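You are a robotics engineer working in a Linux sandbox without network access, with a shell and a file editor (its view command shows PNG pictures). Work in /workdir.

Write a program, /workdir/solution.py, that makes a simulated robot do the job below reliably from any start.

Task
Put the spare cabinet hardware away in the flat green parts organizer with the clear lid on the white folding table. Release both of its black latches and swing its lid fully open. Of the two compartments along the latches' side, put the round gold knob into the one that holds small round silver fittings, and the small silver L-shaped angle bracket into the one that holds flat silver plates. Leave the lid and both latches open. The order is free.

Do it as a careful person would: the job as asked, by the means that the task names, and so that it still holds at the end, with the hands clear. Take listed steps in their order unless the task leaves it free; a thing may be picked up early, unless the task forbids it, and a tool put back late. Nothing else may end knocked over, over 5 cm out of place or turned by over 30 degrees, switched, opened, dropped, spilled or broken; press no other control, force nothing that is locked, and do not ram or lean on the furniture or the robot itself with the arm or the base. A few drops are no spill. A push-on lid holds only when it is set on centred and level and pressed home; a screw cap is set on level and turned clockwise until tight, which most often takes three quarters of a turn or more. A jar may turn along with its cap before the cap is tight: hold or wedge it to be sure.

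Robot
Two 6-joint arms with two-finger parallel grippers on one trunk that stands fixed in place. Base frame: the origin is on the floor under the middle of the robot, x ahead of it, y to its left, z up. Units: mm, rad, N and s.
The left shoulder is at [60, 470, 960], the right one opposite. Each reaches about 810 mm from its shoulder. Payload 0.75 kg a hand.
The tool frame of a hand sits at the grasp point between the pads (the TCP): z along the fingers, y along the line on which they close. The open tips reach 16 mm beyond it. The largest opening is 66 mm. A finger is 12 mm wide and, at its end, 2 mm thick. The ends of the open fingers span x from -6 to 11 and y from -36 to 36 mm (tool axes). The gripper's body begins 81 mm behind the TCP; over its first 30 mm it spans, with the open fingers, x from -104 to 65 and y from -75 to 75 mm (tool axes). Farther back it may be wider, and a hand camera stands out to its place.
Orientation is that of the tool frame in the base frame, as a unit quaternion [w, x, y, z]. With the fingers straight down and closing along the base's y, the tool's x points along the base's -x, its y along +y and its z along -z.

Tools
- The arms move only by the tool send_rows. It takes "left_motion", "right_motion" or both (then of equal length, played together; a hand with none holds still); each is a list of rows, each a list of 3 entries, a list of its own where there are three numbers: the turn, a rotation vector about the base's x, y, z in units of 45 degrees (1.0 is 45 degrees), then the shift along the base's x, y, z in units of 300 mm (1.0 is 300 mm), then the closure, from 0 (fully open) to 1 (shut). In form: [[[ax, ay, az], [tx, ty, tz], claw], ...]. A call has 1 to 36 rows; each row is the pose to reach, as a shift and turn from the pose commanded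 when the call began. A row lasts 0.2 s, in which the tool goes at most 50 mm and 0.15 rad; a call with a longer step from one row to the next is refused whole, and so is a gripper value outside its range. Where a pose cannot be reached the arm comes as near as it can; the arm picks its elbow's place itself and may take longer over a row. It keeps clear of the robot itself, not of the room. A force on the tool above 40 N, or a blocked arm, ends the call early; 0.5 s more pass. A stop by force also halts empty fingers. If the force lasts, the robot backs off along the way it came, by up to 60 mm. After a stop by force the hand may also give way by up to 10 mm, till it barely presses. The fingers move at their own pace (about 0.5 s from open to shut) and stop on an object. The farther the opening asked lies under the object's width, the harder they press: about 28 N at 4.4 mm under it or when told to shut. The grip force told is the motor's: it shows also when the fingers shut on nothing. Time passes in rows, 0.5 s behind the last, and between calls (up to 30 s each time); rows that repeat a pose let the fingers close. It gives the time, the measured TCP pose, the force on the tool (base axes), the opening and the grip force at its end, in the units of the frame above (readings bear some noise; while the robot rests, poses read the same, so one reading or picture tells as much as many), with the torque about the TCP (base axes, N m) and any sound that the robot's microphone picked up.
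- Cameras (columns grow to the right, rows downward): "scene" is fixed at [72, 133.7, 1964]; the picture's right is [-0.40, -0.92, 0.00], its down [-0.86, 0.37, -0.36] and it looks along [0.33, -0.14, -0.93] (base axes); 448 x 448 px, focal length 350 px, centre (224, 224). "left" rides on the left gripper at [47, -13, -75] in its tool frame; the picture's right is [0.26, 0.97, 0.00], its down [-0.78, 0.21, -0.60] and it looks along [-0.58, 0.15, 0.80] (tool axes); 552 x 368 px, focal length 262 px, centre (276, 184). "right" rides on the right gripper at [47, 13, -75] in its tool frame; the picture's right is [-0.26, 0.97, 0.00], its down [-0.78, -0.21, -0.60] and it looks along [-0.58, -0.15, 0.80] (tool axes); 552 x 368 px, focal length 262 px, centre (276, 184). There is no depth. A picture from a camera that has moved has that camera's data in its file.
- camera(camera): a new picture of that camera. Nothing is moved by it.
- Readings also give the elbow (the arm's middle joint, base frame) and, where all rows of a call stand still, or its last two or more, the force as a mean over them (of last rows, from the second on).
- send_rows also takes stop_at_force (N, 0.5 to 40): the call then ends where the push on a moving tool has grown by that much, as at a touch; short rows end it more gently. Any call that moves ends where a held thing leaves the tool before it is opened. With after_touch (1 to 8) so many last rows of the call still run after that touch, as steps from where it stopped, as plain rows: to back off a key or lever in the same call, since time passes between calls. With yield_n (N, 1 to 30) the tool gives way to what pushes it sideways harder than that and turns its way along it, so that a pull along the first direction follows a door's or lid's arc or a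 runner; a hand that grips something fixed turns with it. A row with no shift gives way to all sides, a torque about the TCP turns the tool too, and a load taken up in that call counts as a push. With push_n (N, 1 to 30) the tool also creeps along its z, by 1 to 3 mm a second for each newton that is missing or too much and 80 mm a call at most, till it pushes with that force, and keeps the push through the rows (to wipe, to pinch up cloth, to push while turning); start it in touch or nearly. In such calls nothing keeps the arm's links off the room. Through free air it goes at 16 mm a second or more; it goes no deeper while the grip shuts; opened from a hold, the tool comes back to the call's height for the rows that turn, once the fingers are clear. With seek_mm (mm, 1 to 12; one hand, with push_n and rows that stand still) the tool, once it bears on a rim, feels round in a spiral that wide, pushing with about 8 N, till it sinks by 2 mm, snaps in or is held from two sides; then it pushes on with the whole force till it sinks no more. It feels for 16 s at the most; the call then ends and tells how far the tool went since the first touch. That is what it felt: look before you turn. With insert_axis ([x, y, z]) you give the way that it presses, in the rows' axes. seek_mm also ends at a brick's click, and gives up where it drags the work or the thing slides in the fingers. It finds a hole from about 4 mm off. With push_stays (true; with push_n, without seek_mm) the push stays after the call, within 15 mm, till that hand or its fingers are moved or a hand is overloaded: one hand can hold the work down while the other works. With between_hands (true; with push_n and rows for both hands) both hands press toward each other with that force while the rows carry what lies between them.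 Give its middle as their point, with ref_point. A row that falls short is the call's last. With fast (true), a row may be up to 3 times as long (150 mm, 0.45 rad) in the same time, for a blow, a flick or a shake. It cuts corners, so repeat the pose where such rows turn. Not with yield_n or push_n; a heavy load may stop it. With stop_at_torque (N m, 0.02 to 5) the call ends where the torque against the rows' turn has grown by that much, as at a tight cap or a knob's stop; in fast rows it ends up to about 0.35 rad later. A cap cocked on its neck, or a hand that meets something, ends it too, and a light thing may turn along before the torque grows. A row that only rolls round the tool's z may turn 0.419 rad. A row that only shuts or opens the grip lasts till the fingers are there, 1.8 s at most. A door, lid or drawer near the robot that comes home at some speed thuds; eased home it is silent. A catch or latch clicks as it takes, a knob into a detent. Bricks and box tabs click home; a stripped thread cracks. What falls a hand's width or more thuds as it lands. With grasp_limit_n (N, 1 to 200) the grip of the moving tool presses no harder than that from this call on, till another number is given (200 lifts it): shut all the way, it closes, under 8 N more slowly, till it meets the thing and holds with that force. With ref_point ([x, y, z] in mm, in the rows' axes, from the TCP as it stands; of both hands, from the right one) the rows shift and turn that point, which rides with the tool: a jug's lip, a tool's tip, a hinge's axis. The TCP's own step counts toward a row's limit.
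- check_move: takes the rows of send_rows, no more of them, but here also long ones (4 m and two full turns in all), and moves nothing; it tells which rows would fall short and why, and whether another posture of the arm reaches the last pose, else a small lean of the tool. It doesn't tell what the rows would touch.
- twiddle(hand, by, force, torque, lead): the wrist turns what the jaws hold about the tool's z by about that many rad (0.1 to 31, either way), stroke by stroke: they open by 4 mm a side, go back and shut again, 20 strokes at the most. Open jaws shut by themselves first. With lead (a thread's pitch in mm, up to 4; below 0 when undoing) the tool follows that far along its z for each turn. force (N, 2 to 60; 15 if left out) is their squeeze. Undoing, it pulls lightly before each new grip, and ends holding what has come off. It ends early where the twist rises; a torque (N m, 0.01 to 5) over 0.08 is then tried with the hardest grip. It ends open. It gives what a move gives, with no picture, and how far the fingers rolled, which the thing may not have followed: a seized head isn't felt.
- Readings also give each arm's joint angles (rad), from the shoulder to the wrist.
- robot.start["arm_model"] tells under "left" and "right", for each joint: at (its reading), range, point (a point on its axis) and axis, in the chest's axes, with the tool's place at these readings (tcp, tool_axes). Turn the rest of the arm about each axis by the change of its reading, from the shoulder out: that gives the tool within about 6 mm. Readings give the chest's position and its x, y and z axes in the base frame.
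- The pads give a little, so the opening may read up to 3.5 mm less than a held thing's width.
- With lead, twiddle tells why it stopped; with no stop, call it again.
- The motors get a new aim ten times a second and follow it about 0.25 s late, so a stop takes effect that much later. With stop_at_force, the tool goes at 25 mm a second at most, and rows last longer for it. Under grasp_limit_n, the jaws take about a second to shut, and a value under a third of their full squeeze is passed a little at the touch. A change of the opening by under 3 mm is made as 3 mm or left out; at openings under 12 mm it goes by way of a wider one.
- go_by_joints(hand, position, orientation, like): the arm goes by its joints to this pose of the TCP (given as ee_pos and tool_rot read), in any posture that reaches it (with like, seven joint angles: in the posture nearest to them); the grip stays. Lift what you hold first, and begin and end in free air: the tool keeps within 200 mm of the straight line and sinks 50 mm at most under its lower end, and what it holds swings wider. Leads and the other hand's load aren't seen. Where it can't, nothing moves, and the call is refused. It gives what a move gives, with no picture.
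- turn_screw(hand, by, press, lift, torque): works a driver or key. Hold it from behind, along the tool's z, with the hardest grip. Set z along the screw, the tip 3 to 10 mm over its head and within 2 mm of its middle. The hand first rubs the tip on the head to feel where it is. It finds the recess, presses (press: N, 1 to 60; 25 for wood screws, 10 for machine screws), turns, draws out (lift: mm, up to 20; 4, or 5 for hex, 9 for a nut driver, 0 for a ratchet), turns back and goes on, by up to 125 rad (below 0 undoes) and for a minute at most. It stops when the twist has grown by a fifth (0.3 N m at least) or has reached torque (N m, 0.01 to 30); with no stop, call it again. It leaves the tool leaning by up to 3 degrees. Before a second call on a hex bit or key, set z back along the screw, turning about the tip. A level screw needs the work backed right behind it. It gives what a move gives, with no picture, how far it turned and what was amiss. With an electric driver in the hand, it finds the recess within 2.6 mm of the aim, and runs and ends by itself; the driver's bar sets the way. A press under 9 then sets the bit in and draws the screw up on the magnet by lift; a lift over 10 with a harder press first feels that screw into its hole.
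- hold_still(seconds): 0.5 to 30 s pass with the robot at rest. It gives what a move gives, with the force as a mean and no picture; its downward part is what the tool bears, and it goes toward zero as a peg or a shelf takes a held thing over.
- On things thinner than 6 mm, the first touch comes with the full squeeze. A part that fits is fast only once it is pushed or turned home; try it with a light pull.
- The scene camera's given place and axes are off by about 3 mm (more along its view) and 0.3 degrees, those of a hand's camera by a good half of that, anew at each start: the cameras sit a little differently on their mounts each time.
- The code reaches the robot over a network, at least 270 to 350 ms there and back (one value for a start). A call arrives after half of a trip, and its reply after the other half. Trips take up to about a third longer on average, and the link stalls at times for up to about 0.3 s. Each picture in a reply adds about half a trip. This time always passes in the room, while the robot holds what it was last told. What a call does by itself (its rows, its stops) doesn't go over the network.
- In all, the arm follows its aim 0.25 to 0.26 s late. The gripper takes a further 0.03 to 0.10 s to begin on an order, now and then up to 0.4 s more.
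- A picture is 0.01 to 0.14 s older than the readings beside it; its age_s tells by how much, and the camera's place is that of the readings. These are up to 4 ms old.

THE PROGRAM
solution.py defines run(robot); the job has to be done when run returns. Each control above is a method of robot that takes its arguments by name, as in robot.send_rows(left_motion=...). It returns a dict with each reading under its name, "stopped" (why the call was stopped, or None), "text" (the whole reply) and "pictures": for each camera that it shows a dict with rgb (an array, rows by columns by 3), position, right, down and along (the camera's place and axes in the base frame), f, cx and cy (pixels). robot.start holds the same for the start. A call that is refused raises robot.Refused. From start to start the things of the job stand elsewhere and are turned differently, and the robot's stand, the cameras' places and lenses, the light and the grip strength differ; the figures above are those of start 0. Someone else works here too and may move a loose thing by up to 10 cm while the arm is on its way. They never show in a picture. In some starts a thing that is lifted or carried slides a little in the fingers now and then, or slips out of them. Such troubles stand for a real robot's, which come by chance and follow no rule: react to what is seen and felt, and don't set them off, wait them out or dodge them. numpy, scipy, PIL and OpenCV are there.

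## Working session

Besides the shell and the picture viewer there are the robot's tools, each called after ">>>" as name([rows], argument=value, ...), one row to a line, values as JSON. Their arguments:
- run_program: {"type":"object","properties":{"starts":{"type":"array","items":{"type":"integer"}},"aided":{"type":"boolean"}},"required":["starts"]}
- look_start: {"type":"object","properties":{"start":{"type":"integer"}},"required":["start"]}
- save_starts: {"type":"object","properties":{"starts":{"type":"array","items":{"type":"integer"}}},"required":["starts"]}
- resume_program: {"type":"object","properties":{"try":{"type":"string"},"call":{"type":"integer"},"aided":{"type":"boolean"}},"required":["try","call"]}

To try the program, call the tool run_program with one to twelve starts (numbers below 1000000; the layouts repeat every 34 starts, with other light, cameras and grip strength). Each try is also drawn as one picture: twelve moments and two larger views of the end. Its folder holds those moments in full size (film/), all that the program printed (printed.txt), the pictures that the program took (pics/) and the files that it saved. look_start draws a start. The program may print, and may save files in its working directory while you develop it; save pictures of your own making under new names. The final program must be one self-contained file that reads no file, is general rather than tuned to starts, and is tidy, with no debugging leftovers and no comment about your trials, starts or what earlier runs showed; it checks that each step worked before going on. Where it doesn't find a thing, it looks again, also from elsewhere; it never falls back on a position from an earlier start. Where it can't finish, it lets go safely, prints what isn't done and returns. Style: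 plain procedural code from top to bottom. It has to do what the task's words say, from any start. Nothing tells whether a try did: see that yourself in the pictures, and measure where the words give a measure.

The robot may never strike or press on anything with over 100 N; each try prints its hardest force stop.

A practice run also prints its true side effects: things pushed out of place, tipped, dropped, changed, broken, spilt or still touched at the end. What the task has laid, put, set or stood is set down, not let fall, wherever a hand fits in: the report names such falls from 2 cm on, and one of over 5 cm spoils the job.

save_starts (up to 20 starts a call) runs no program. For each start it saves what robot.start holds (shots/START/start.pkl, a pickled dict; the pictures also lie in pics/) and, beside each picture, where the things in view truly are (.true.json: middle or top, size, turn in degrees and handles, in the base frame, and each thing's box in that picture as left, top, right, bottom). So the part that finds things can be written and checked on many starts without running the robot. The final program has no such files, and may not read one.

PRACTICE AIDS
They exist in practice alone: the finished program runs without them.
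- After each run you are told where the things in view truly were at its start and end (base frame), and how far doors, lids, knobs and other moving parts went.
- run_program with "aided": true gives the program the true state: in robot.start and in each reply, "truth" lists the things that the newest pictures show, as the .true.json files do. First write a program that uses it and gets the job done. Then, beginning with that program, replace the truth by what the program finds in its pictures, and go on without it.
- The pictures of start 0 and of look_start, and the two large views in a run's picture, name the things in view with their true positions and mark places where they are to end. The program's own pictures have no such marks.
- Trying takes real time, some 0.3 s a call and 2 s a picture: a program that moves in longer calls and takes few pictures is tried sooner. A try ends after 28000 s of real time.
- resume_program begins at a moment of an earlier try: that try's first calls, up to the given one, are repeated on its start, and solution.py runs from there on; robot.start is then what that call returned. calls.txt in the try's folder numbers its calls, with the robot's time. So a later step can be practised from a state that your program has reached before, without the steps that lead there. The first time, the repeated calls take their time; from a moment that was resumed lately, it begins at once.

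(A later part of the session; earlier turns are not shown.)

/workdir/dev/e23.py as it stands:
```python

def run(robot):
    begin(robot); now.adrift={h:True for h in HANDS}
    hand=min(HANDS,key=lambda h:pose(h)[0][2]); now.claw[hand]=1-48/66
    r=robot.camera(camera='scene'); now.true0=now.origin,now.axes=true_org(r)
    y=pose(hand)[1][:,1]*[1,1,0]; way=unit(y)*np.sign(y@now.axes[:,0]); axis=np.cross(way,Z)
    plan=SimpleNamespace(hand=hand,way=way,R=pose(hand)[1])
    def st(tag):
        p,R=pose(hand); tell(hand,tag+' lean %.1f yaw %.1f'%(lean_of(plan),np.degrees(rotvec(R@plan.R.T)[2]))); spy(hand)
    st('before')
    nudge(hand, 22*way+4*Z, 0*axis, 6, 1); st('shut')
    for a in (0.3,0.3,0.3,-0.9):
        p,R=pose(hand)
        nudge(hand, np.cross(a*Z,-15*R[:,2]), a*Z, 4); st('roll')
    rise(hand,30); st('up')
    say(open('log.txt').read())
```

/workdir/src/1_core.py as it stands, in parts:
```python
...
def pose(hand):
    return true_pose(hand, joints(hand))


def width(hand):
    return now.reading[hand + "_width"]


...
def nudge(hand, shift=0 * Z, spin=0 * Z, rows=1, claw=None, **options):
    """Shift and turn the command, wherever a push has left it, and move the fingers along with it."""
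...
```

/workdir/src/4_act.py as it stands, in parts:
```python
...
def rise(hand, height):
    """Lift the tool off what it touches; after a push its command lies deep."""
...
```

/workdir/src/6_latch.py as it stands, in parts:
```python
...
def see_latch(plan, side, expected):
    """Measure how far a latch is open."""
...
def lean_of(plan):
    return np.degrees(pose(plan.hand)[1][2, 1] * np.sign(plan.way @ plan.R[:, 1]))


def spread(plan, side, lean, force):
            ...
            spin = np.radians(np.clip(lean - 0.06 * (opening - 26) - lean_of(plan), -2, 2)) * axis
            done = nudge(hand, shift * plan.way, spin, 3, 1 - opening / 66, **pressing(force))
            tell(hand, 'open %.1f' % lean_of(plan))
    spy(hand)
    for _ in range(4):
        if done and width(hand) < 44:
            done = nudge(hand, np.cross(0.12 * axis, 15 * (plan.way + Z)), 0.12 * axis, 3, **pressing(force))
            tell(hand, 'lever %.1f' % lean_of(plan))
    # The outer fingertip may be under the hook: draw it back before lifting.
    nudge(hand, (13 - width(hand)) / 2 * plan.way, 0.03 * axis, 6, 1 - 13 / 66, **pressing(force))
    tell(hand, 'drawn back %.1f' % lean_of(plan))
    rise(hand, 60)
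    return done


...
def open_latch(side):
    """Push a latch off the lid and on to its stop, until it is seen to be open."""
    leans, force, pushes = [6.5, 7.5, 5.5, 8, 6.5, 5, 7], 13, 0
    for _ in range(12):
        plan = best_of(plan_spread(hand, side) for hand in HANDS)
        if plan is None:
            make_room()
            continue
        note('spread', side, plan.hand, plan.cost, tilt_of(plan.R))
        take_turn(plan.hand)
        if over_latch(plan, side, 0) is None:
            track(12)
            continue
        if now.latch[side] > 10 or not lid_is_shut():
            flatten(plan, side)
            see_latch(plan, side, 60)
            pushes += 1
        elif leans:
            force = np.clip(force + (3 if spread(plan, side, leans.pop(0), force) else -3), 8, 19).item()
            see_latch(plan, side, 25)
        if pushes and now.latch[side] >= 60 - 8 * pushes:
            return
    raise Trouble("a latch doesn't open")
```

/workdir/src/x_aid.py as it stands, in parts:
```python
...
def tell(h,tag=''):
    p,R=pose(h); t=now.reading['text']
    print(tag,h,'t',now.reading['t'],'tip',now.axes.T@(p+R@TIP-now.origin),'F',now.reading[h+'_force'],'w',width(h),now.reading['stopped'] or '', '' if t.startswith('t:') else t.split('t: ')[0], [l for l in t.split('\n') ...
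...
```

```bash
cd /workdir; cp dev/e23.py dev/e24.py; python - <<'E'
s=open('/workdir/dev/e24.py').read()
s=s.replace("""    for a in (0.3,0.3,0.3,-0.9):
        p,R=pose(hand)
        nudge(hand, np.cross(a*Z,-15*R[:,2]), a*Z, 4); st('roll')
""","")
open('/workdir/dev/e24.py','w').write(s)
E
./mk e24; grep -n "open \|lever\|TRUE" runs/032_start14/log.txt | head -20; grep -n "open \|lever\|TRUE" runs/032_start13/log.txt | head -20
```

```text
21:      TRUE left latch 0 right latch 0 lid -0 moved [0. 0.] 0.0
35:      TRUE left latch 0 right latch 0 lid -0 moved [0. 0.] 0.0
43:      TRUE left latch 0 right latch 0 lid -0 moved [27.7  5.5] 13.2
49:      TRUE left latch 0 right latch 0 lid -0 moved [20.5 13.1] 6.9
56:open 6.1 left t 187.9 tip [132.8  64.2 979.7] F [6.0, -5.9, 22.1] w 25.2   
57:open 5.6 left t 189.4 tip [137.2  64.6 980. ] F [8.4, -12.2, 22.2] w 36.9   
58:open 5.1 left t 190.8 tip [143.1  65.1 979.6] F [12.4, -19.1, 23.4] w 49.0   
59:      TRUE left latch 0 right latch 32 lid -0 moved [17.6 11.9] 6.9
66:      TRUE left latch 0 right latch 60 lid -0 moved [27.2 17.2] 6.3
75:open 6.1 left t 226.7 tip [129.2 -66.1 980.4] F [8.8, -15.9, 22.7] w 22.3   
76:open 5.6 left t 228.1 tip [134.4 -67.  980.9] F [10.2, -18.1, 22.8] w 39.4   
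77:open 3.7 left t 229.5 tip [137.8 -66.2 980.8] F [13.3, -18.9, 20.4] w 47.9   
78:      TRUE left latch 25 right latch 60 lid -0 moved [24.2 16.9] 6.3
158:      TRUE left latch 60 right latch 60 lid -0 moved [ 353.7 -136. ] 57.5
166:      TRUE left latch 60 right latch 60 lid -0 moved [ 283.5 -104.3] 51.4
174:      TRUE left latch 60 right latch 60 lid -0 moved [201.7 -87.7] 33.8
180:      TRUE left latch 60 right latch 60 lid -0 moved [130.4 -57.2] 23.2
186:      TRUE left latch 60 right latch 60 lid -0 moved [ 73.1 -18.4] 20.1
192:      TRUE left latch 60 right latch 60 lid -0 moved [25.9 21.5] 16.1
198:      TRUE left latch 60 right latch 60 lid -0 moved [22.8 17.8] 14.9
21:      TRUE left latch 0 right latch 0 lid -0 moved [0. 0.] 0.0
30:      TRUE left latch 0 right latch 0 lid -0 moved [-19.4 -54.2] -13.4
36:      TRUE left latch 0 right latch 0 lid -0 moved [ -4.8 -39.2] -18.3
42:      TRUE left latch 0 right latch 0 lid -0 moved [ -8.4 -43.1] -20.8
49:open 6.1 right t 182.6 tip [129.4  66.6 976.3] F [15.6, 18.3, 24.6] w 22.9   
50:open 5.3 right t 184.1 tip [134.3  64.3 978.1] F [17.4, 21.6, 22.9] w 33.7   
51:open 4.9 right t 185.5 tip [142.1  64.  977.8] F [17.3, 20.7, 23.2] w 49.3   
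52:      TRUE left latch 0 right latch 15 lid -0 moved [ -0.9 -42.9] -22.1
59:      TRUE left latch 0 right latch 44 lid -0 moved [ -8.9 -42.4] -22.1
66:      TRUE left latch 0 right latch 60 lid -0 moved [ -2.4 -44.3] -22.6
75:open 6.4 right t 237.7 tip [129.7 -64.  977.8] F [11.0, 18.7, 25.9] w 23.3   
76:open 5.8 right t 239.2 tip [135.8 -63.9 978.5] F [12.6, 19.9, 24.2] w 38.7   
77:open 4.1 right t 240.7 tip [139.9 -65.1 977.9] F [14.0, 21.0, 20.6] w 46.9   
78:      TRUE left latch 24 right latch 60 lid -0 moved [ -5.6 -41.4] -23.4
90:      TRUE left latch 60 right latch 60 lid -0 moved [ 39.7 -62. ] -33.6
115:      TRUE left latch 60 right latch 41 lid -0 moved [ -9.1 -36. ] -29.3
121:      TRUE left latch 60 right latch 41 lid -0 moved [ -0.2 -32. ] -33.0
131:      TRUE left latch 60 right latch 46 lid -0 moved [ -0.  -30.1] -32.2
134:      TRUE left latch 60 right latch 46 lid 26 moved [ -3.5 -28.2] -33.0
139:      TRUE left latch 60 right latch 46 lid 105 moved [-10.5 -29.4] -34.2
```

>>> resume_program(try="032_start14", call=125, aided=true)

```text
start 14: the program ran to its end; ended at 236 s after 7 calls; force stops 0; side effects: none; picture: runs/036_start14/film.png
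truly, at the start (base frame, mm): organizer left latch middle [508.0, 108.0, 957.0], turned to 0.0 degrees (shut 0.0, open 60.0); organizer right latch middle [379.0, 120.0, 957.0], turned to 0.0 degrees (shut 0.0, open 60.0); organizer lid middle [429.0, -43.0, 970.0], turned to -0.0 degrees (shut 0.0, open 105.0); brass cabinet knob middle [394.0, 161.0, 893.0], turned -164.0 degrees; organizer's front right compartment top [379.0, 36.0, 884.0], turned 177.0 degrees; angle bracket middle [321.0, 160.0, 900.0], turned 175.0 degrees; organizer's front left compartment top [493.0, 26.0, 884.0], turned 177.0 degrees; impact driver middle [430.0, -350.0, 1018.0], turned 10.0 degrees; green parts cup middle [370.0, 410.0, 935.0], turned -90.0 degrees; impact driver chuck middle [509.0, -336.0, 1071.0], turned to 0.0 degrees (shut 0.0, open 360.0); cam fitting middle [355.0, 425.0, 890.0], turned -95.0 degrees; twist drill bit middle [350.0, -520.0, 884.0], turned -90.0 degrees; cam fitting middle [354.0, 396.0, 890.0], turned -88.0 degrees; cam fitting middle [385.0, 425.0, 890.0], turned -93.0 degrees; cam fitting middle [386.0, 394.0, 890.0], turned -93.0 degrees; impact driver battery middle [435.0, -349.0, 908.0], turned 10.0 degrees
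truly, at the end (base frame, mm): organizer left latch middle [482.0, 158.0, 944.0], turned to 52.6 degrees (shut 0.0, open 60.0); organizer right latch middle [352.0, 163.0, 941.0], turned to 60.0 degrees (shut 0.0, open 60.0); organizer lid middle [414.0, -24.0, 970.0], turned to -0.0 degrees (shut 0.0, open 105.0); brass cabinet knob middle [526.0, 440.0, 893.0], turned -58.0 degrees; angle bracket middle [462.0, 259.0, 900.0], turned -130.0 degrees; organizer's front left compartment top [472.0, 49.0, 884.0], turned -179.0 degrees; hinge mounting plate middle [450.0, 80.0, 889.0], turned -179.0 degrees; hinge mounting plate middle [498.0, 80.0, 889.0], turned 178.0 degrees; cup hinge middle [400.0, 250.0, 888.0], turned -30.0 degrees; hinge leaflet middle [567.0, 222.0, 880.0], its own corners [[496.0, 283.0, 880.0], [488.0, 173.0, 880.0], [637.0, 162.0, 880.0], [646.0, 271.0, 881.0]], 100% lying open; hinge mounting plate middle [448.0, 16.0, 889.0], turned 177.0 degrees; hinge mounting plate middle [497.0, 17.0, 889.0], turned -177.0 degrees; hinge pack middle [544.0, 318.0, 893.0], turned -5.0 degrees; parts organizer middle [414.0, -22.0, 916.0], turned 179.0 degrees; hinge pack middle [563.0, 341.0, 919.0], turned 1.0 degrees; carpenter pencil middle [368.0, 340.0, 883.0], turned 9.0 degrees
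truly, parts that move: organizer left latch turns from 0 (shut) to 60 (open) degrees: 0 at the start, 0 to 52.6 on the way, 52.6 at the end; organizer right latch turns from 0 (shut) to 60 (open) degrees: 0 at the start, 0 to 60 on the way, 60 at the end; organizer lid turns from 0 (shut) to 105 (open) degrees: -0 at the start, -0 to -0 on the way, -0 at the end; impact driver chuck turns from 0 (shut) to 360 (open) degrees: 0 at the start, 0 to 0 on the way, 0 at the end
before lean 2.4 yaw 0.0 left t 229.5 tip [136. -67. 983.] F [12.9, -18.8, 20.4] w 47.9   
      TRUE left latch 25 right latch 60 lid -0 moved [0. 0.] 0.0
shut lean 6.6 yaw -0.9 left t 232.4 tip [168.4 -65.6 959.9] F [8.4, -10.7, 4.3] w 0.0   
      TRUE left latch 52 right latch 60 lid -0 moved [-7.   0.7] -2.3
up lean 7.5 yaw -0.6 left t 235.2 tip [170.2 -65.6 986.4] F [-7.3, 7.3, -1.8] w 0.0   
      TRUE left latch 53 right latch 60 lid -0 moved [-7.   0.7] -2.3
```

>>> resume_program(try="032_start13", call=122, aided=true)

```text
start 13: the program ran to its end; ended at 248 s after 7 calls; force stops 0; side effects: none; picture: runs/037_start13/film.png
truly, at the start (base frame, mm): organizer left latch middle [454.0, -182.0, 957.0], turned to 0.0 degrees (shut 0.0, open 60.0); organizer right latch middle [584.0, -189.0, 957.0], turned to 0.0 degrees (shut 0.0, open 60.0); organizer lid middle [528.0, -28.0, 970.0], turned to -0.0 degrees (shut 0.0, open 105.0); brass cabinet knob middle [443.0, 190.0, 893.0], turned 149.0 degrees; angle bracket middle [376.0, 189.0, 900.0], turned -51.0 degrees; organizer's front left compartment top [467.0, -99.0, 884.0], turned -1.0 degrees; green parts cup middle [370.0, 460.0, 935.0], turned -90.0 degrees; impact driver middle [430.0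, -300.0, 1018.0], turned 10.0 degrees; cam fitting middle [355.0, 475.0, 890.0], turned -95.0 degrees; cam fitting middle [354.0, 446.0, 890.0], turned -88.0 degrees; twist drill bit middle [350.0, -470.0, 884.0], turned -90.0 degrees; cam fitting middle [385.0, 475.0, 890.0], turned -93.0 degrees; cam fitting middle [386.0, 444.0, 890.0], turned -93.0 degrees; impact driver chuck middle [509.0, -286.0, 1071.0], turned to 0.0 degrees (shut 0.0, open 360.0); carpenter pencil middle [367.0, 380.0, 883.0], turned 0.0 degrees; lid middle [600.0, -490.0, 1120.0], turned -90.0 degrees
truly, at the end (base frame, mm): organizer left latch middle [351.0, -145.0, 944.0], turned to 53.2 degrees (shut 0.0, open 60.0); organizer right latch middle [464.0, -208.0, 941.0], turned to 59.9 degrees (shut 0.0, open 60.0); organizer lid middle [494.0, -14.0, 970.0], turned to -0.0 degrees (shut 0.0, open 105.0); brass cabinet knob middle [343.0, 107.0, 893.0], turned -150.0 degrees; organizer's front right compartment top [510.0, -106.0, 884.0], turned -26.0 degrees; angle bracket middle [376.0, 189.0, 900.0], turned -51.0 degrees; organizer's front left compartment top [409.0, -52.0, 884.0], turned -26.0 degrees; hinge mounting plate middle [372.0, -68.0, 889.0], turned -28.0 degrees; hinge mounting plate middle [416.0, -90.0, 889.0], turned -26.0 degrees; hinge mounting plate middle [402.0, -13.0, 889.0], turned -24.0 degrees; impact driver middle [430.0, -300.0, 1018.0], turned 10.0 degrees; hinge mounting plate middle [446.0, -35.0, 889.0], turned -29.0 degrees; impact driver battery middle [435.0, -299.0, 908.0], turned 10.0 degrees; cam fitting middle [504.0, -67.0, 890.0], turned -33.0 degrees; parts organizer middle [493.0, -16.0, 916.0], turned -28.0 degrees; impact driver chuck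 middle [509.0, -286.0, 1071.0], turned to 0.0 degrees (shut 0.0, open 360.0)
truly, parts that move: organizer left latch turns from 0 (shut) to 60 (open) degrees: 0 at the start, 0 to 53.2 on the way, 53.2 at the end; organizer right latch turns from 0 (shut) to 60 (open) degrees: 0 at the start, 0 to 60 on the way, 59.9 at the end; organizer lid turns from 0 (shut) to 105 (open) degrees: -0 at the start, -0 to -0 on the way, -0 at the end; impact driver chuck turns from 0 (shut) to 360 (open) degrees: 0 at the start, 0 to 0 on the way, 0 at the end; impact driver battery release catch turns from 0 (shut) to 14 (open) degrees: -0 at the start, -0 to -0 on the way, -0 at the end; blue drill direction switch slides from 0 (shut) to 7 (open) mm: 0 at the start, 0 to 0 on the way, 0 at the end
before lean 6.6 yaw 0.0 right t 240.7 tip [144.5 -51.5 981. ] F [13.7, 20.5, 19.9] w 46.9   
      TRUE left latch 25 right latch 60 lid -0 moved [0. 0.] 0.0
shut lean 10.9 yaw 0.6 right t 243.9 tip [175.1 -54.  961.7] F [7.0, 12.1, 4.5] w 0.0   
      TRUE left latch 52 right latch 60 lid -0 moved [-8.6  4.4] -1.3
up lean 11.7 yaw 0.5 right t 246.9 tip [174.5 -53.7 991.4] F [0.2, 2.7, 3.6] w 0.0   
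      TRUE left latch 53 right latch 60 lid -0 moved [-8.6  4.4] -1.3
```

```bash
cd /workdir; python - <<'E'
s=open('src/6_latch.py').read()
old=s[s.index("    # The outer fingertip may be under the hook"):s.index("    rise(hand, 60)\n    return done")]
new="""    # The outer fingertip may be caught under the hook: shutting the hand toward it sets it free.
    nudge(hand, (width(hand) / 2 - 2) * plan.way + 4 * Z, rows=6, claw=1)
    tell(hand, 'shut %.1f' % lean_of(plan))
"""
s=s.replace(old,new).replace("see_latch(plan, side, 25)","see_latch(plan, side, 45)")
open('src/6_latch.py','w').write(s)
E
./mk e22; ls dev | tr '\n' ' '; cat dev/all.py; cat src/x_off.py; grep -l find_organizer dev/*.py
```

```text
8_carry_draft.py a.txt all.py ba1.py base.py e12.py e13.py e14.py e15.py e16.py e17.py e18.py e21.py e22.py e23.py e24.py fits.pkl kin.py lg.sh lg2.sh m.png m2.png mont.py mot.py old_lift.py p1.py p10.py p11.py p12.py p2.py p3.py p4.py p5.py p6.py p7.py p8.py p9.py pm.py ps0.pkl ps1.pkl ps11.pkl ps13.pkl ps15.pkl ps16.pkl ps17.pkl ps2.pkl ps21.pkl ps22.pkl ps24.pkl ps25.pkl ps26.pkl ps27.pkl ps28.pkl ps3.pkl ps31.pkl ps4.pkl ps5.pkl ps7.pkl ps8.pkl ps9.pkl r1.py sheet0.png sheet1.png sheet2.png src_031 t1.py t2.py t3.py t4.py t5.py t6.py tab.py v1.py v10.py v11.py v12.py v13.py v14.py v15.py v16.py v2.py v3.py v4.py v5.py v6.py v7.py v8.py v9.py z.png z0.png zoom.py import glob,time
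exec(''.join(open(f).read() for f in sorted(glob.glob('/workdir/src/[0-9]*.py'))+['/workdir/src/x_aid.py','/workdir/src/x_off.py']))
import json
print=builtins.print
def layout(i):
    class Rb: start=pickle.load(open(f'/workdir/shots/{i}/start.pkl','rb'))
    begin(Rb)
    r={'truth':json.load(open(f'/workdir/shots/{i}/pics/000_scene.true.json'))['things']}
    now.origin,now.axes=true_org(r); now.latch={-1:0.,1:0.}; now.lid=0
    d=truth(r,'impact driver')
    now.driver=None
    if d: now.driver=np.array(d['centre'][:2]+[TABLE,np.radians(d['yaw'])])
    else: now.driver=np.array({4:[430,-200],6:[380,-150],12:[380,-50],18:[430,-100]}.get(i%34,[0,0])+[TABLE,.1745])
    r0={'truth':json.load(open(f'/workdir/shots/{i%34}/pics/000_scene.true.json'))['things']}
    if not d and truth(r0,'impact driver'): d=truth(r0,'impact driver'); now.driver=np.array(d['centre'][:2]+[TABLE,np.radians(d['yaw'])])
    now.cup=np.array(truth(r0,'green parts cup')['centre'][:2]+[TABLE,0.]); now.edge=now.cup[0]-76
    return r

def load(run,name):
    """Set the state of a saved picture; returns (camera, picture, reply)."""
    r=pickle.load(open(f'/workdir/runs/{run}/{name}.pkl','rb')); now.reading=r['state']; c=list(r['pictures'])[0]
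    return c,r['pictures'][c],r
def draw(view,marks,pts=None,s=2,extra=None):
    im=rgb_of(view); im=cv2.resize(im,None,fx=s,fy=s,interpolation=cv2.INTER_CUBIC)
    px=project(view,marks.points if pts is None else pts)
    for p,k in zip(px,marks.kind): cv2.circle(im,tuple(np.round(((p+.5)*s-.5)*8).astype(int).tolist()),7,[(255,0,0),(255,0,255),(0,0,255),(255,255,0),(255,0,0)][k],-1,shift=3)
    if extra: cv2.putText(im,extra,(5,20),0,0.6,(255,255,0),2)
    return im
def sheet(ims,cols,out='/workdir/dev/m.png',scale=1):
    h=max(i.shape[0] for i in ims); w=max(i.shape[1] for i in ims); W=np.zeros((h*((len(ims)+cols-1)//cols),w*cols,3),'uint8')
    for k,i in enumerate(ims): W[k//cols*h:k//cols*h+i.shape[0],k%cols*w:k%cols*w+i.shape[1]]=i
    Image.fromarray(cv2.resize(W,None,fx=scale,fy=scale,interpolation=cv2.INTER_AREA)).save(out)

def rgb_of(view):
    g=view.light+view.green*2/3; m=view.light-view.green/3
    return np.clip(np.exp(np.stack([m+view.warm/2,g,m-view.warm/2],-1))*230-20,0,255).astype('uint8')
def wrap(a): return (a+180)%360-180
def true_things(r):
    k,b=loose_things()
    for t,n in((k,'brass cabinet knob'),(b,'angle bracket')):
        x=truth(r,n); t.spot=np.array(x['centre'][:2]+[TABLE,np.radians(x['yaw'])])
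    k.side,b.side=1,-1
    return [k,b]
def load_pic(run,name,width_=66):
    """State from a run's own picture (hand camera): joints by IK of the pose as read."""
    hand=name.split('_')[1]; j=json.load(open(f'/workdir/runs/{run}/pics/{name}.json'))
    j=j.get('camera',j) if isinstance(j.get('camera'),dict) else j
    pic={k:np.array(j[k]) if isinstance(j[k],list) else j[k] for k in j}; pic['rgb']=np.array(Image.open(f'/workdir/runs/{run}/pics/{name}.png').convert('RGB'))
    return hand,pic

def undump(f):
    import os
    d=pickle.load(open(f,'rb')); un=lambda v:SimpleNamespace(**{k:(x.astype('float32') if getattr(x,'size',0)>999 else x) for k,x in vars(v).items()})
    class Rb: start=pickle.load(open(os.path.dirname(f)+'/start.pkl','rb'))
    vars(now).update(d['state']); now.robot=Rb; now.table_views={h:[un(v) for v in vs] for h,vs in now.table_views.items()}
    return {k:un(v) if hasattr(v,'light') else v for k,v in d.items()}
def dump(*a,**k): pass
def dump_spot(*a): pass
dev/v13.py
dev/v7.py
```

```bash
cd /workdir; cat dev/v13.py; ls shots | wc -l
```

```text
exec(open('/workdir/dev/all.py').read())
import sys
def note(*a): out.append(a)
for i in range(int(sys.argv[1]),102,2):
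    r=layout(i); T=dict(vars(now)); tt=true_things(r); out=[]; bad=[]
    V={c:view_of(c,p) for c,p in now.robot.start['pictures'].items()}
    clip=np.mean(now.robot.start['pictures']['scene']['rgb'].min(-1)>249)
    ok=find_organizer(V['scene']); e=norm(now.origin-T['origin']); a=np.degrees(norm(rotvec(now.axes@T['axes'].T)))
    if not ok or e>6 or a>1.5: bad.append('ORG %s %.0f %.1f %s'%(ok,e,a,out[-1])); now.origin,now.axes=T['origin'],T['axes']
    survey(V['scene'],V['left'])
    if abs(now.edge-T['edge'])>10: bad.append('edge %.0f'%(now.edge-T['edge']))
    for n in('driver','cup'):
        x=getattr(now,n)
        if x is None: bad.append(n+' none')
        elif norm(x[:2]-T[n][:2])>18 or (n=='driver' and abs(wrap(np.degrees(x[3]-T[n][3])))>15): bad.append('%s %.0f %.0f'%(n,norm(x[:2]-T[n][:2]),wrap(np.degrees(x[3]-T[n][3]))))
    now.things=loose_things(); tell_compartments(V['scene'])
    if now.things[0].side!=1: bad.append('SIDE')
    for th,t in zip(now.things,tt):
        f=spot_in(V['scene'],th,100); sp,ar=out[-1][2:]
        if not f or norm(th.spot[:2]-t.spot[:2])>12: bad.append('%s %s %.0f area %.0f'%(th.name,f,norm(sp[:2]-t.spot[:2]),ar))
    if bad or clip>.05: print(i,'clip %.2f'%clip,'|'.join(bad),flush=True)
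102
```

>>> run_program(starts=[13,14,15,37,16,17,20,21], aided=true)

```text
start 13: the program ran to its end; ended at 668 s after 332 calls; force stops 1, the hardest at 40 N; side effects: none; picture: runs/038_start13/film.png
truly, at the start (base frame, mm): organizer left latch middle [454.0, -182.0, 957.0], turned to 0.0 degrees (shut 0.0, open 60.0); organizer right latch middle [584.0, -189.0, 957.0], turned to 0.0 degrees (shut 0.0, open 60.0); organizer lid middle [528.0, -28.0, 970.0], turned to -0.0 degrees (shut 0.0, open 105.0); brass cabinet knob middle [443.0, 190.0, 893.0], turned 149.0 degrees; angle bracket middle [376.0, 189.0, 900.0], turned -51.0 degrees; organizer's front left compartment top [467.0, -99.0, 884.0], turned -1.0 degrees; green parts cup middle [370.0, 460.0, 935.0], turned -90.0 degrees; impact driver middle [430.0, -300.0, 1018.0], turned 10.0 degrees; cam fitting middle [355.0, 475.0, 890.0], turned -95.0 degrees; cam fitting middle [354.0, 446.0, 890.0], turned -88.0 degrees; twist drill bit middle [350.0, -470.0, 884.0], turned -90.0 degrees; cam fitting middle [385.0, 475.0, 890.0], turned -93.0 degrees; cam fitting middle [386.0, 444.0, 890.0], turned -93.0 degrees; impact driver chuck middle [509.0, -286.0, 1071.0], turned to 0.0 degrees (shut 0.0, open 360.0); carpenter pencil middle [367.0, 380.0, 883.0], turned 0.0 degrees; lid middle [600.0, -490.0, 1120.0], turned -90.0 degrees
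truly, at the end (base frame, mm): organizer left latch middle [380.0, -176.0, 941.0], turned to 60.0 degrees (shut 0.0, open 60.0); organizer right latch middle [503.0, -216.0, 944.0], turned to 52.7 degrees (shut 0.0, open 60.0); organizer lid middle [571.0, 185.0, 1105.0], turned to 105.0 degrees (shut 0.0, open 105.0); brass cabinet knob middle [549.0, -102.0, 898.0], turned -15.0 degrees; organizer's front right compartment top [531.0, -110.0, 884.0], turned -17.0 degrees; angle bracket middle [422.0, -69.0, 907.0], turned -125.0 degrees; organizer's front left compartment top [423.0, -74.0, 884.0], turned -17.0 degrees; green parts cup middle [370.0, 460.0, 935.0], turned -90.0 degrees; twist drill bit middle [350.0, -470.0, 884.0], turned -90.0 degrees; impact driver middle [426.0, -314.0, 1018.0], turned 7.0 degrees; plinth clip pack middle [450.0, 590.0, 896.0], turned 0.0 degrees; carpenter pencil middle [367.0, 380.0, 883.0], turned 0.0 degrees; impact driver chuck middle [505.0, -304.0, 1071.0], turned to -0.0 degrees (shut 0.0, open 360.0); impact driver battery middle [430.0, -313.0, 908.0], turned 7.0 degrees; water bottle middle [600.0, -490.0, 1001.0], turned -90.0 degrees; cup hinge middle [400.0, 300.0, 888.0], turned -30.0 degrees
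truly, parts that move: organizer left latch turns from 0 (shut) to 60 (open) degrees: 0 at the start, 0 to 60 on the way, 60 at the end; organizer right latch turns from 0 (shut) to 60 (open) degrees: 0 at the start, 0 to 52.7 on the way, 52.7 at the end; organizer lid turns from 0 (shut) to 105 (open) degrees: -0 at the start, -0 to 105 on the way, 105 at the end; impact driver chuck turns from 0 (shut) to 360 (open) degrees: 0 at the start, 0 to 0 on the way, -0 at the end; impact driver battery release catch turns from 0 (shut) to 14 (open) degrees: -0 at the start, -0 to -0 on the way, -0 at the end; impact driver direction switch slides from 0 (shut) to 7 (open) mm: 0 at the start, 0 to 0 on the way, 0 at the end; impact driver trigger slides from 0 (shut) to 8 (open) mm: -0 at the start, -0 to -0 on the way, -0 at the end
cpu 173 t 663

start 14: the program ran to its end; ended at 499 s after 278 calls; force stops 0; side effects: none; picture: runs/038_start14/film.png
truly, at the start (base frame, mm): organizer left latch middle [508.0, 108.0, 957.0], turned to 0.0 degrees (shut 0.0, open 60.0); organizer right latch middle [379.0, 120.0, 957.0], turned to 0.0 degrees (shut 0.0, open 60.0); organizer lid middle [429.0, -43.0, 970.0], turned to -0.0 degrees (shut 0.0, open 105.0); brass cabinet knob middle [394.0, 161.0, 893.0], turned -164.0 degrees; organizer's front right compartment top [379.0, 36.0, 884.0], turned 177.0 degrees; angle bracket middle [321.0, 160.0, 900.0], turned 175.0 degrees; organizer's front left compartment top [493.0, 26.0, 884.0], turned 177.0 degrees; impact driver middle [430.0, -350.0, 1018.0], turned 10.0 degrees; green parts cup middle [370.0, 410.0, 935.0], turned -90.0 degrees; impact driver chuck middle [509.0, -336.0,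 1071.0], turned to 0.0 degrees (shut 0.0, open 360.0); cam fitting middle [355.0, 425.0, 890.0], turned -95.0 degrees; twist drill bit middle [350.0, -520.0, 884.0], turned -90.0 degrees; cam fitting middle [354.0, 396.0, 890.0], turned -88.0 degrees; cam fitting middle [385.0, 425.0, 890.0], turned -93.0 degrees; cam fitting middle [386.0, 394.0, 890.0], turned -93.0 degrees; impact driver battery middle [435.0, -349.0, 908.0], turned 10.0 degrees
truly, at the end (base frame, mm): organizer left latch middle [458.0, 165.0, 941.0], turned to 60.0 degrees (shut 0.0, open 60.0); organizer right latch middle [330.0, 144.0, 941.0], turned to 60.0 degrees (shut 0.0, open 60.0); organizer lid middle [460.0, -243.0, 1105.0], turned to 104.7 degrees (shut 0.0, open 105.0); brass cabinet knob middle [356.0, 42.0, 897.0], turned -103.0 degrees; organizer's front right compartment top [356.0, 36.0, 884.0], turned -169.0 degrees; angle bracket middle [468.0, 53.0, 910.0], turned -139.0 degrees; organizer's front left compartment top [468.0, 54.0, 884.0], turned -169.0 degrees; impact driver middle [430.0, -350.0, 1018.0], turned 10.0 degrees; twist drill bit middle [350.0, -520.0, 884.0], turned -90.0 degrees; green parts cup middle [370.0, 410.0, 935.0], turned -90.0 degrees; plinth clip pack middle [450.0, 540.0, 896.0], turned 0.0 degrees; lid middle [600.0, -540.0, 1120.0], turned -90.0 degrees; impact driver chuck middle [509.0, -336.0, 1071.0], turned to 0.0 degrees (shut 0.0, open 360.0); carpenter pencil middle [368.0, 342.0, 883.0], turned 12.0 degrees; impact driver battery middle [435.0, -349.0, 908.0], turned 10.0 degrees; water bottle middle [600.0, -540.0, 1001.0], turned -90.0 degrees
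truly, parts that move: organizer left latch turns from 0 (shut) to 60 (open) degrees: 0 at the start, 0 to 60 on the way, 60 at the end; organizer right latch turns from 0 (shut) to 60 (open) degrees: 0 at the start, 0 to 60 on the way, 60 at the end; organizer lid turns from 0 (shut) to 105 (open) degrees: -0 at the start, -0 to 104.7 on the way, 104.7 at the end; impact driver chuck turns from 0 (shut) to 360 (open) degrees: 0 at the start, 0 to 0 on the way, 0 at the end; impact driver battery release catch turns from 0 (shut) to 14 (open) degrees: -0 at the start, -0 to -0 on the way, -0 at the end; open hinge carton front flap turns from 0 (shut) to 120 (open) degrees: 62 at the start, 61 to 62 on the way, 61 at the end; impact driver trigger slides from 0 (shut) to 8 (open) mm: -0 at the start, -0 to -0 on the way, -0 at the end; open hinge carton right flap turns from 0 (shut) to 120 (open) degrees: 92 at the start, 92 to 92.1 on the way, 92.1 at the end
cpu 116 t 496

start 15: the program ran to its end; ended at 375 s after 186 calls; force stops 0; side effects: none; picture: runs/038_start15/film.png
truly, at the start (base frame, mm): organizer left latch middle [268.0, 3.0, 957.0], turned to 0.0 degrees (shut 0.0, open 60.0); organizer right latch middle [233.0, -122.0, 957.0], turned to 0.0 degrees (shut 0.0, open 60.0); organizer lid middle [402.0, -102.0, 970.0], turned to -0.0 degrees (shut 0.0, open 105.0); brass cabinet knob middle [291.0, 154.0, 893.0], turned -67.0 degrees; angle bracket middle [264.0, 217.0, 900.0], turned 174.0 degrees; organizer's front left compartment top [346.0, -27.0, 884.0], turned -104.0 degrees; impact driver middle [380.0, -350.0, 1018.0], turned 10.0 degrees; impact driver chuck middle [459.0, -336.0, 1071.0], turned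 to 0.0 degrees (shut 0.0, open 360.0); green parts cup middle [320.0, 410.0, 935.0], turned -90.0 degrees; lid middle [550.0, -540.0, 1120.0], turned -90.0 degrees; cam fitting middle [305.0, 425.0, 890.0], turned -95.0 degrees; cam fitting middle [335.0, 425.0, 890.0], turned -93.0 degrees; cam fitting middle [304.0, 396.0, 890.0], turned -88.0 degrees; twist drill bit middle [300.0, -520.0, 884.0], turned -90.0 degrees; cam fitting middle [336.0, 394.0, 890.0], turned -93.0 degrees; plinth clip pack middle [400.0, 540.0, 896.0], turned 0.0 degrees
truly, at the end (base frame, mm): organizer left latch middle [243.0, 72.0, 941.0], turned to 60.0 degrees (shut 0.0, open 60.0); organizer right latch middle [184.0, -44.0, 941.0], turned to 60.0 degrees (shut 0.0, open 60.0); organizer lid middle [571.0, -168.0, 1106.0], turned to 104.0 degrees (shut 0.0, open 105.0); brass cabinet knob middle [284.0, -82.0, 897.0], turned 116.0 degrees; organizer's front right compartment top [287.0, -88.0, 884.0], turned -115.0 degrees; angle bracket middle [339.0, 18.0, 907.0], turned -107.0 degrees; organizer's front left compartment top [339.0, 14.0, 884.0], turned -115.0 degrees; impact driver middle [380.0, -350.0, 1018.0], turned 10.0 degrees; green parts cup middle [320.0, 410.0, 935.0], turned -90.0 degrees; twist drill bit middle [300.0, -520.0, 884.0], turned -90.0 degrees; lid middle [550.0, -540.0, 1120.0], turned -90.0 degrees; plinth clip pack middle [400.0, 540.0, 896.0], turned 0.0 degrees; impact driver chuck middle [459.0, -336.0, 1071.0], turned to 0.0 degrees (shut 0.0, open 360.0); water bottle middle [550.0, -540.0, 1001.0], turned -90.0 degrees; impact driver battery middle [385.0, -349.0, 908.0], turned 10.0 degrees; carpenter pencil middle [318.0, 330.0, 883.0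], turned 0.0 degrees
truly, parts that move: organizer left latch turns from 0 (shut) to 60 (open) degrees: 0 at the start, 0 to 60 on the way, 60 at the end; organizer right latch turns from 0 (shut) to 60 (open) degrees: 0 at the start, 0 to 60 on the way, 60 at the end; organizer lid turns from 0 (shut) to 105 (open) degrees: -0 at the start, -0 to 104 on the way, 104 at the end; impact driver chuck turns from 0 (shut) to 360 (open) degrees: 0 at the start, 0 to 0 on the way, 0 at the end; impact driver trigger slides from 0 (shut) to 8 (open) mm: -0 at the start, -0 to -0 on the way, -0 at the end; impact driver battery release catch turns from 0 (shut) to 14 (open) degrees: -0 at the start, -0 to -0 on the way, -0 at the end; open hinge carton front flap turns from 0 (shut) to 120 (open) degrees: 61.4 at the start, 61.4 to 61.4 on the way, 61.4 at the end
cpu 113 t 371

start 37: the program ran to its end; ended at 1063 s after 500 calls; force stops 0; side effects: organizer was pushed out of place; picture: runs/038_start37/film.png
truly, at the start (base frame, mm): organizer left latch middle [600.0, -196.0, 957.0], turned to 0.0 degrees (shut 0.0, open 60.0); organizer right latch middle [518.0, -96.0, 957.0], turned to 0.0 degrees (shut 0.0, open 60.0); organizer lid middle [437.0, -246.0, 970.0], turned to -0.0 degrees (shut 0.0, open 105.0); brass cabinet knob middle [444.0, 15.0, 893.0], turned -28.0 degrees; organizer's front right compartment top [458.0, -155.0, 884.0], turned 131.0 degrees; angle bracket middle [345.0, 3.0, 900.0], turned -180.0 degrees; organizer's front left compartment top [531.0, -243.0, 884.0], turned 131.0 degrees; impact driver middle [430.0, -500.0, 1018.0], turned 10.0 degrees; impact driver chuck middle [509.0, -486.0, 1071.0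], turned to 0.0 degrees (shut 0.0, open 360.0); impact driver battery middle [435.0, -499.0, 908.0], turned 10.0 degrees; door damper middle [390.0, -364.0, 891.0], turned 131.0 degrees; plinth clip pack middle [450.0, 390.0, 896.0], turned 0.0 degrees; impact driver battery release catch middle [494.0, -489.0, 908.0], turned to -0.0 degrees (shut 0.0, open 14.0); green parts cup middle [370.0, 260.0, 935.0], turned -90.0 degrees; fluted dowel middle [330.0, -291.0, 889.0], turned 134.0 degrees; door damper middle [439.0, -324.0, 891.0], turned 133.0 degrees
truly, at the end (base frame, mm): organizer left latch middle [579.0, -76.0, 941.0], turned to 60.0 degrees (shut 0.0, open 60.0); organizer right latch middle [456.0, -35.0, 941.0], turned to 60.0 degrees (shut 0.0, open 60.0); organizer lid middle [389.0, -439.0, 1105.0], turned to 105.0 degrees (shut 0.0, open 105.0); brass cabinet knob middle [433.0, -144.0, 897.0], turned 59.0 degrees; organizer's front right compartment top [428.0, -143.0, 884.0], turned 163.0 degrees; angle bracket middle [544.0, -175.0, 907.0], turned -79.0 degrees; organizer's front left compartment top [536.0, -179.0, 884.0], turned 163.0 degrees; impact driver middle [430.0, -500.0, 1018.0], turned 10.0 degrees; impact driver chuck middle [509.0, -486.0, 1071.0], turned to 0.0 degrees (shut 0.0, open 360.0); twist drill bit middle [350.0, -670.0, 884.0], turned -90.0 degrees; impact driver battery middle [435.0, -499.0, 908.0], turned 10.0 degrees; lid middle [600.0, -690.0, 1120.0], turned -90.0 degrees; fluted dowel middle [343.0, -292.0, 889.0], turned 155.0 degrees; plinth clip pack middle [450.0, 390.0, 896.0], turned 0.0 degrees; fluted dowel middle [388.0, -312.0, 889.0], turned 165.0 degrees; water bottle middle [600.0, -690.0,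 1001.0], turned -90.0 degrees
truly, parts that move: organizer left latch turns from 0 (shut) to 60 (open) degrees: 0 at the start, 0 to 60 on the way, 60 at the end; organizer right latch turns from 0 (shut) to 60 (open) degrees: 0 at the start, 0 to 60 on the way, 60 at the end; organizer lid turns from 0 (shut) to 105 (open) degrees: -0 at the start, -0 to 105 on the way, 105 at the end; impact driver chuck turns from 0 (shut) to 360 (open) degrees: 0 at the start, 0 to 0 on the way, 0 at the end; impact driver battery release catch turns from 0 (shut) to 14 (open) degrees: -0 at the start, -0 to -0 on the way, -0 at the end; impact driver direction switch slides from 0 (shut) to 7 (open) mm: 0 at the start, 0 to 0 on the way, 0 at the end
Not done: the organizer isn't back in its place.
cpu 212 t 1060

start 16: the program ran to its end; ended at 763 s after 378 calls; force stops 0; side effects: none; picture: runs/038_start16/film.png
truly, at the start (base frame, mm): organizer left latch middle [571.0, 92.0, 957.0], turned to 0.0 degrees (shut 0.0, open 60.0); organizer right latch middle [441.0, 82.0, 957.0], turned to 0.0 degrees (shut 0.0, open 60.0); organizer lid middle [519.0, -70.0, 970.0], turned to -0.0 degrees (shut 0.0, open 105.0); brass cabinet knob middle [437.0, 180.0, 893.0], turned -3.0 degrees; angle bracket middle [488.0, 138.0, 900.0], turned 66.0 degrees; organizer's front left compartment top [570.0, 8.0, 884.0], turned -173.0 degrees; impact driver middle [480.0, -350.0, 1018.0], turned 10.0 degrees; impact driver direction switch middle [491.0, -352.0, 1039.0], slid to 0.0 (shut 0.0, open 7.0); green parts cup middle [420.0, 410.0, 935.0], turned -90.0 degrees; cam fitting middle [405.0, 425.0, 890.0], turned -95.0 degrees; cam fitting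 middle [404.0, 396.0, 890.0], turned -88.0 degrees; twist drill bit middle [400.0, -520.0, 884.0], turned -90.0 degrees; cam fitting middle [435.0, 425.0, 890.0], turned -93.0 degrees; impact driver chuck middle [559.0, -336.0, 1071.0], turned to 0.0 degrees (shut 0.0, open 360.0); cam fitting middle [436.0, 394.0, 890.0], turned -93.0 degrees; carpenter pencil middle [417.0, 330.0, 883.0], turned 0.0 degrees
truly, at the end (base frame, mm): organizer left latch middle [528.0, 139.0, 941.0], turned to 60.0 degrees (shut 0.0, open 60.0); organizer right latch middle [400.0, 114.0, 941.0], turned to 60.0 degrees (shut 0.0, open 60.0); organizer lid middle [539.0, -270.0, 1105.0], turned to 105.0 degrees (shut 0.0, open 105.0); brass cabinet knob middle [424.0, 9.0, 897.0], turned -49.0 degrees; organizer's front right compartment top [429.0, 6.0, 884.0], turned -167.0 degrees; angle bracket middle [561.0, 28.0, 908.0], turned 14.0 degrees; organizer's front left compartment top [541.0, 28.0, 884.0], turned -167.0 degrees; green parts cup middle [420.0, 410.0, 935.0], turned -90.0 degrees; twist drill bit middle [400.0, -520.0, 884.0], turned -90.0 degrees; impact driver middle [480.0, -350.0, 1018.0], turned 10.0 degrees; cam fitting middle [405.0, 425.0, 890.0], turned -95.0 degrees; cam fitting middle [404.0, 396.0, 890.0], turned -88.0 degrees; cam fitting middle [435.0, 425.0, 890.0], turned -93.0 degrees; cam fitting middle [436.0, 394.0, 890.0], turned -93.0 degrees; impact driver chuck middle [559.0, -336.0, 1071.0], turned to 0.0 degrees (shut 0.0, open 360.0); lid middle [650.0, -540.0, 1120.0], turned -90.0 degrees
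truly, parts that move: organizer left latch turns from 0 (shut) to 60 (open) degrees: 0 at the start, 0 to 60 on the way, 60 at the end; organizer right latch turns from 0 (shut) to 60 (open) degrees: 0 at the start, 0 to 60 on the way, 60 at the end; organizer lid turns from 0 (shut) to 105 (open) degrees: -0 at the start, -0 to 105 on the way, 105 at the end; impact driver direction switch slides from 0 (shut) to 7 (open) mm: 0 at the start, 0 to 0 on the way, 0 at the end; impact driver chuck turns from 0 (shut) to 360 (open) degrees: 0 at the start, 0 to 0 on the way, 0 at the end; impact driver battery release catch turns from 0 (shut) to 14 (open) degrees: -0 at the start, -0 to -0 on the way, -0 at the end; open hinge carton front flap turns from 0 (shut) to 120 (open) degrees: 61.9 at the start, 60.5 to 61.9 on the way, 60.5 at the end; open hinge carton right flap turns from 0 (shut) to 120 (open) degrees: 92 at the start, 92 to 92.1 on the way, 92.1 at the end
cpu 226 t 758

start 17: the program ran to its end; ended at 471 s after 253 calls; force stops 0; side effects: none; picture: runs/038_start17/film.png
truly, at the start (base frame, mm): organizer left latch middle [482.0, 93.0, 957.0], turned to 0.0 degrees (shut 0.0, open 60.0); organizer right latch middle [368.0, 31.0, 957.0], turned to 0.0 degrees (shut 0.0, open 60.0); organizer lid middle [501.0, -77.0, 970.0], turned to -0.0 degrees (shut 0.0, open 105.0); brass cabinet knob middle [498.0, 171.0, 893.0], turned -72.0 degrees; angle bracket middle [392.0, 160.0, 900.0], turned 31.0 degrees; organizer's front left compartment top [515.0, 16.0, 884.0], turned -149.0 degrees; impact driver middle [480.0, -350.0, 1018.0], turned 10.0 degrees; impact driver direction switch middle [491.0, -352.0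, 1039.0], slid to 0.0 (shut 0.0, open 7.0); green parts cup middle [420.0, 410.0, 935.0], turned -90.0 degrees; twist drill bit middle [400.0, -520.0, 884.0], turned -90.0 degrees; impact driver chuck middle [559.0, -336.0, 1071.0], turned to 0.0 degrees (shut 0.0, open 360.0); cam fitting middle [435.0, 425.0, 890.0], turned -93.0 degrees; carpenter pencil middle [417.0, 330.0, 883.0], turned 0.0 degrees; impact driver battery middle [485.0, -349.0, 908.0], turned 10.0 degrees; plinth clip pack middle [500.0, 540.0, 896.0], turned 0.0 degrees; lid middle [650.0, -540.0, 1120.0], turned -90.0 degrees
truly, at the end (base frame, mm): organizer left latch middle [480.0, 156.0, 941.0], turned to 60.0 degrees (shut 0.0, open 60.0); organizer right latch middle [359.0, 109.0, 941.0], turned to 60.0 degrees (shut 0.0, open 60.0); organizer lid middle [565.0, -240.0, 1107.0], turned to 103.6 degrees (shut 0.0, open 105.0); brass cabinet knob middle [405.0, 1.0, 897.0], turned 116.0 degrees; organizer's front right compartment top [407.0, 8.0, 884.0], turned -157.0 degrees; angle bracket middle [509.0, 40.0, 907.0], turned 4.0 degrees; organizer's front left compartment top [513.0, 49.0, 884.0], turned -157.0 degrees; twist drill bit middle [400.0, -520.0, 884.0], turned -90.0 degrees; impact driver middle [480.0, -350.0, 1018.0], turned 10.0 degrees; green parts cup middle [420.0, 410.0, 935.0], turned -90.0 degrees; impact driver direction switch middle [491.0, -352.0, 1039.0], slid to 0.0 (shut 0.0, open 7.0); impact driver trigger middle [513.0, -344.0, 1025.0], slid to -0.0 (shut 0.0, open 8.0); plinth clip pack middle [500.0, 540.0, 896.0], turned 0.0 degrees; impact driver chuck middle [559.0, -336.0, 1071.0], turned to 0.0 degrees (shut 0.0, open 360.0); lid middle [650.0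, -540.0, 1120.0], turned -90.0 degrees; carpenter pencil middle [418.0, 330.0, 883.0], turned 0.0 degrees
truly, parts that move: organizer left latch turns from 0 (shut) to 60 (open) degrees: 0 at the start, 0 to 60 on the way, 60 at the end; organizer right latch turns from 0 (shut) to 60 (open) degrees: 0 at the start, 0 to 60 on the way, 60 at the end; organizer lid turns from 0 (shut) to 105 (open) degrees: -0 at the start, -0 to 103.6 on the way, 103.6 at the end; impact driver direction switch slides from 0 (shut) to 7 (open) mm: 0 at the start, 0 to 0 on the way, 0 at the end; impact driver chuck turns from 0 (shut) to 360 (open) degrees: 0 at the start, 0 to 0 on the way, 0 at the end; open hinge carton front flap turns from 0 (shut) to 120 (open) degrees: 62 at the start, 61.4 to 62 on the way, 61.4 at the end; open hinge carton right flap turns from 0 (shut) to 120 (open) degrees: 92 at the start, 92 to 92 on the way, 92 at the end; impact driver trigger slides from 0 (shut) to 8 (open) mm: -0 at the start, -0 to -0 on the way, -0 at the end
cpu 111 t 467

start 20: the program ran to its end; ended at 263 s after 152 calls; force stops 0; side effects: none; picture: runs/038_start20/film.png
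truly, at the start (base frame, mm): organizer left latch middle [245.0, -102.0, 957.0], turned to 0.0 degrees (shut 0.0, open 60.0); organizer right latch middle [248.0, -232.0, 957.0], turned to 0.0 degrees (shut 0.0, open 60.0); organizer lid middle [404.0, -164.0, 970.0], turned to -0.0 degrees (shut 0.0, open 105.0); brass cabinet knob middle [401.0, 67.0, 893.0], turned 91.0 degrees; organizer's front right compartment top [331.0, -222.0, 884.0], turned -87.0 degrees; angle bracket middle [307.0, 60.0, 900.0], turned 80.0 degrees; organizer's front left compartment top [329.0, -108.0, 884.0], turned -87.0 degrees; impact driver middle [380.0, -450.0, 1018.0], turned 10.0 degrees; impact driver chuck middle [459.0, -436.0, 1071.0], turned to 0.0 degrees (shut 0.0, open 360.0); impact driver battery middle [385.0, -449.0, 908.0], turned 10.0 degrees; plinth clip pack middle [400.0, 440.0, 896.0], turned 0.0 degrees; green parts cup middle [320.0, 310.0, 935.0], turned -90.0 degrees; impact driver battery release catch middle [444.0, -439.0, 908.0], turned to -0.0 degrees (shut 0.0, open 14.0); lid middle [550.0, -640.0, 1120.0], turned -90.0 degrees; cam fitting middle [305.0, 325.0, 890.0], turned -95.0 degrees; cam fitting middle [335.0, 325.0, 890.0], turned -93.0 degrees
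truly, at the end (base frame, mm): organizer left latch middle [199.0, -93.0, 941.0], turned to 60.0 degrees (shut 0.0, open 60.0); organizer right latch middle [188.0, -222.0, 942.0], turned to 58.3 degrees (shut 0.0, open 60.0); organizer lid middle [596.0, -193.0, 1105.0], turned to 105.0 degrees (shut 0.0, open 105.0); brass cabinet knob middle [299.0, -229.0, 897.0], turned -31.0 degrees; organizer's front right compartment top [299.0, -224.0, 884.0], turned -93.0 degrees; angle bracket middle [315.0, -106.0, 906.0], turned 159.0 degrees; organizer's front left compartment top [310.0, -111.0, 884.0], turned -93.0 degrees; impact driver middle [380.0, -450.0, 1018.0], turned 10.0 degrees; impact driver chuck middle [459.0, -436.0, 1071.0], turned to 0.0 degrees (shut 0.0, open 360.0); twist drill bit middle [300.0, -620.0, 884.0], turned -90.0 degrees; lid middle [550.0, -640.0, 1120.0], turned -90.0 degrees; impact driver battery middle [385.0, -449.0, 908.0], turned 10.0 degrees; plinth clip pack middle [400.0, 440.0, 896.0], turned 0.0 degrees; impact driver battery release catch middle [444.0, -439.0, 908.0], turned to -0.0 degrees (shut 0.0, open 14.0); green parts cup middle [320.0, 310.0, 935.0], turned -90.0 degrees; water bottle middle [550.0, -640.0, 1001.0], turned -90.0 degrees
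truly, parts that move: organizer left latch turns from 0 (shut) to 60 (open) degrees: 0 at the start, 0 to 60 on the way, 60 at the end; organizer right latch turns from 0 (shut) to 60 (open) degrees: 0 at the start, 0 to 58.3 on the way, 58.3 at the end; organizer lid turns from 0 (shut) to 105 (open) degrees: -0 at the start, -0 to 105 on the way, 105 at the end; impact driver chuck turns from 0 (shut) to 360 (open) degrees: 0 at the start, 0 to 0 on the way, 0 at the end; impact driver battery release catch turns from 0 (shut) to 14 (open) degrees: -0 at the start, -0 to -0 on the way, -0 at the end
cpu 54 t 259

start 21: the program ran to its end; ended at 506 s after 274 calls; force stops 0; side effects: none; picture: runs/038_start21/film.png
truly, at the start (base frame, mm): organizer left latch middle [556.0, 70.0, 957.0], turned to 0.0 degrees (shut 0.0, open 60.0); organizer right latch middle [426.0, 79.0, 957.0], turned to 0.0 degrees (shut 0.0, open 60.0); organizer lid middle [480.0, -83.0, 970.0], turned to -0.0 degrees (shut 0.0, open 105.0); brass cabinet knob middle [513.0, 168.0, 893.0], turned -27.0 degrees; organizer's front right compartment top [428.0, -5.0, 884.0], turned 178.0 degrees; angle bracket middle [454.0, 129.0, 900.0], turned -143.0 degrees; organizer's front left compartment top [542.0, -13.0, 884.0], turned 178.0 degrees; impact driver middle [480.0, -350.0, 1018.0], turned 10.0 degrees; impact driver direction switch middle [491.0, -352.0, 1039.0], slid to 0.0 (shut 0.0, open 7.0); green parts cup middle [420.0, 410.0, 935.0], turned -90.0 degrees; twist drill bit middle [400.0, -520.0, 884.0], turned -90.0 degrees; cam fitting middle [435.0, 425.0, 890.0], turned -93.0 degrees; impact driver chuck middle [559.0, -336.0, 1071.0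], turned to 0.0 degrees (shut 0.0, open 360.0); cam fitting middle [436.0, 394.0, 890.0], turned -93.0 degrees; carpenter pencil middle [417.0, 330.0, 883.0], turned 0.0 degrees; impact driver battery middle [485.0, -349.0, 908.0], turned 10.0 degrees
truly, at the end (base frame, mm): organizer left latch middle [490.0, 143.0, 941.0], turned to 60.0 degrees (shut 0.0, open 60.0); organizer right latch middle [363.0, 117.0, 941.0], turned to 60.0 degrees (shut 0.0, open 60.0); organizer lid middle [507.0, -260.0, 1107.0], turned to 102.7 degrees (shut 0.0, open 105.0); brass cabinet knob middle [393.0, 15.0, 897.0], turned 16.0 degrees; organizer's front right compartment top [393.0, 9.0, 884.0], turned -166.0 degrees; angle bracket middle [511.0, 32.0, 910.0], turned -118.0 degrees; organizer's front left compartment top [505.0, 32.0, 884.0], turned -166.0 degrees; twist drill bit middle [400.0, -520.0, 884.0], turned -90.0 degrees; impact driver middle [480.0, -350.0, 1018.0], turned 10.0 degrees; impact driver chuck middle [559.0, -336.0, 1071.0], turned to 0.0 degrees (shut 0.0, open 360.0); lid middle [650.0, -540.0, 1120.0], turned -90.0 degrees; impact driver battery middle [485.0, -349.0, 908.0], turned 10.0 degrees
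truly, parts that move: organizer left latch turns from 0 (shut) to 60 (open) degrees: 0 at the start, 0 to 60 on the way, 60 at the end; organizer right latch turns from 0 (shut) to 60 (open) degrees: 0 at the start, 0 to 60 on the way, 60 at the end; organizer lid turns from 0 (shut) to 105 (open) degrees: -0 at the start, -0 to 102.7 on the way, 102.7 at the end; impact driver direction switch slides from 0 (shut) to 7 (open) mm: 0 at the start, 0 to 0 on the way, 0 at the end; impact driver chuck turns from 0 (shut) to 360 (open) degrees: 0 at the start, 0 to 0 on the way, 0 at the end; impact driver battery release catch turns from 0 (shut) to 14 (open) degrees: -0 at the start, -0 to -0 on the way, -0 at the end; open hinge carton front flap turns from 0 (shut) to 120 (open) degrees: 62 at the start, 61.2 to 62 on the way, 61.2 at the end; impact driver trigger slides from 0 (shut) to 8 (open) mm: -0 at the start, -0 to -0 on the way, -0 at the end
cpu 103 t 501
```

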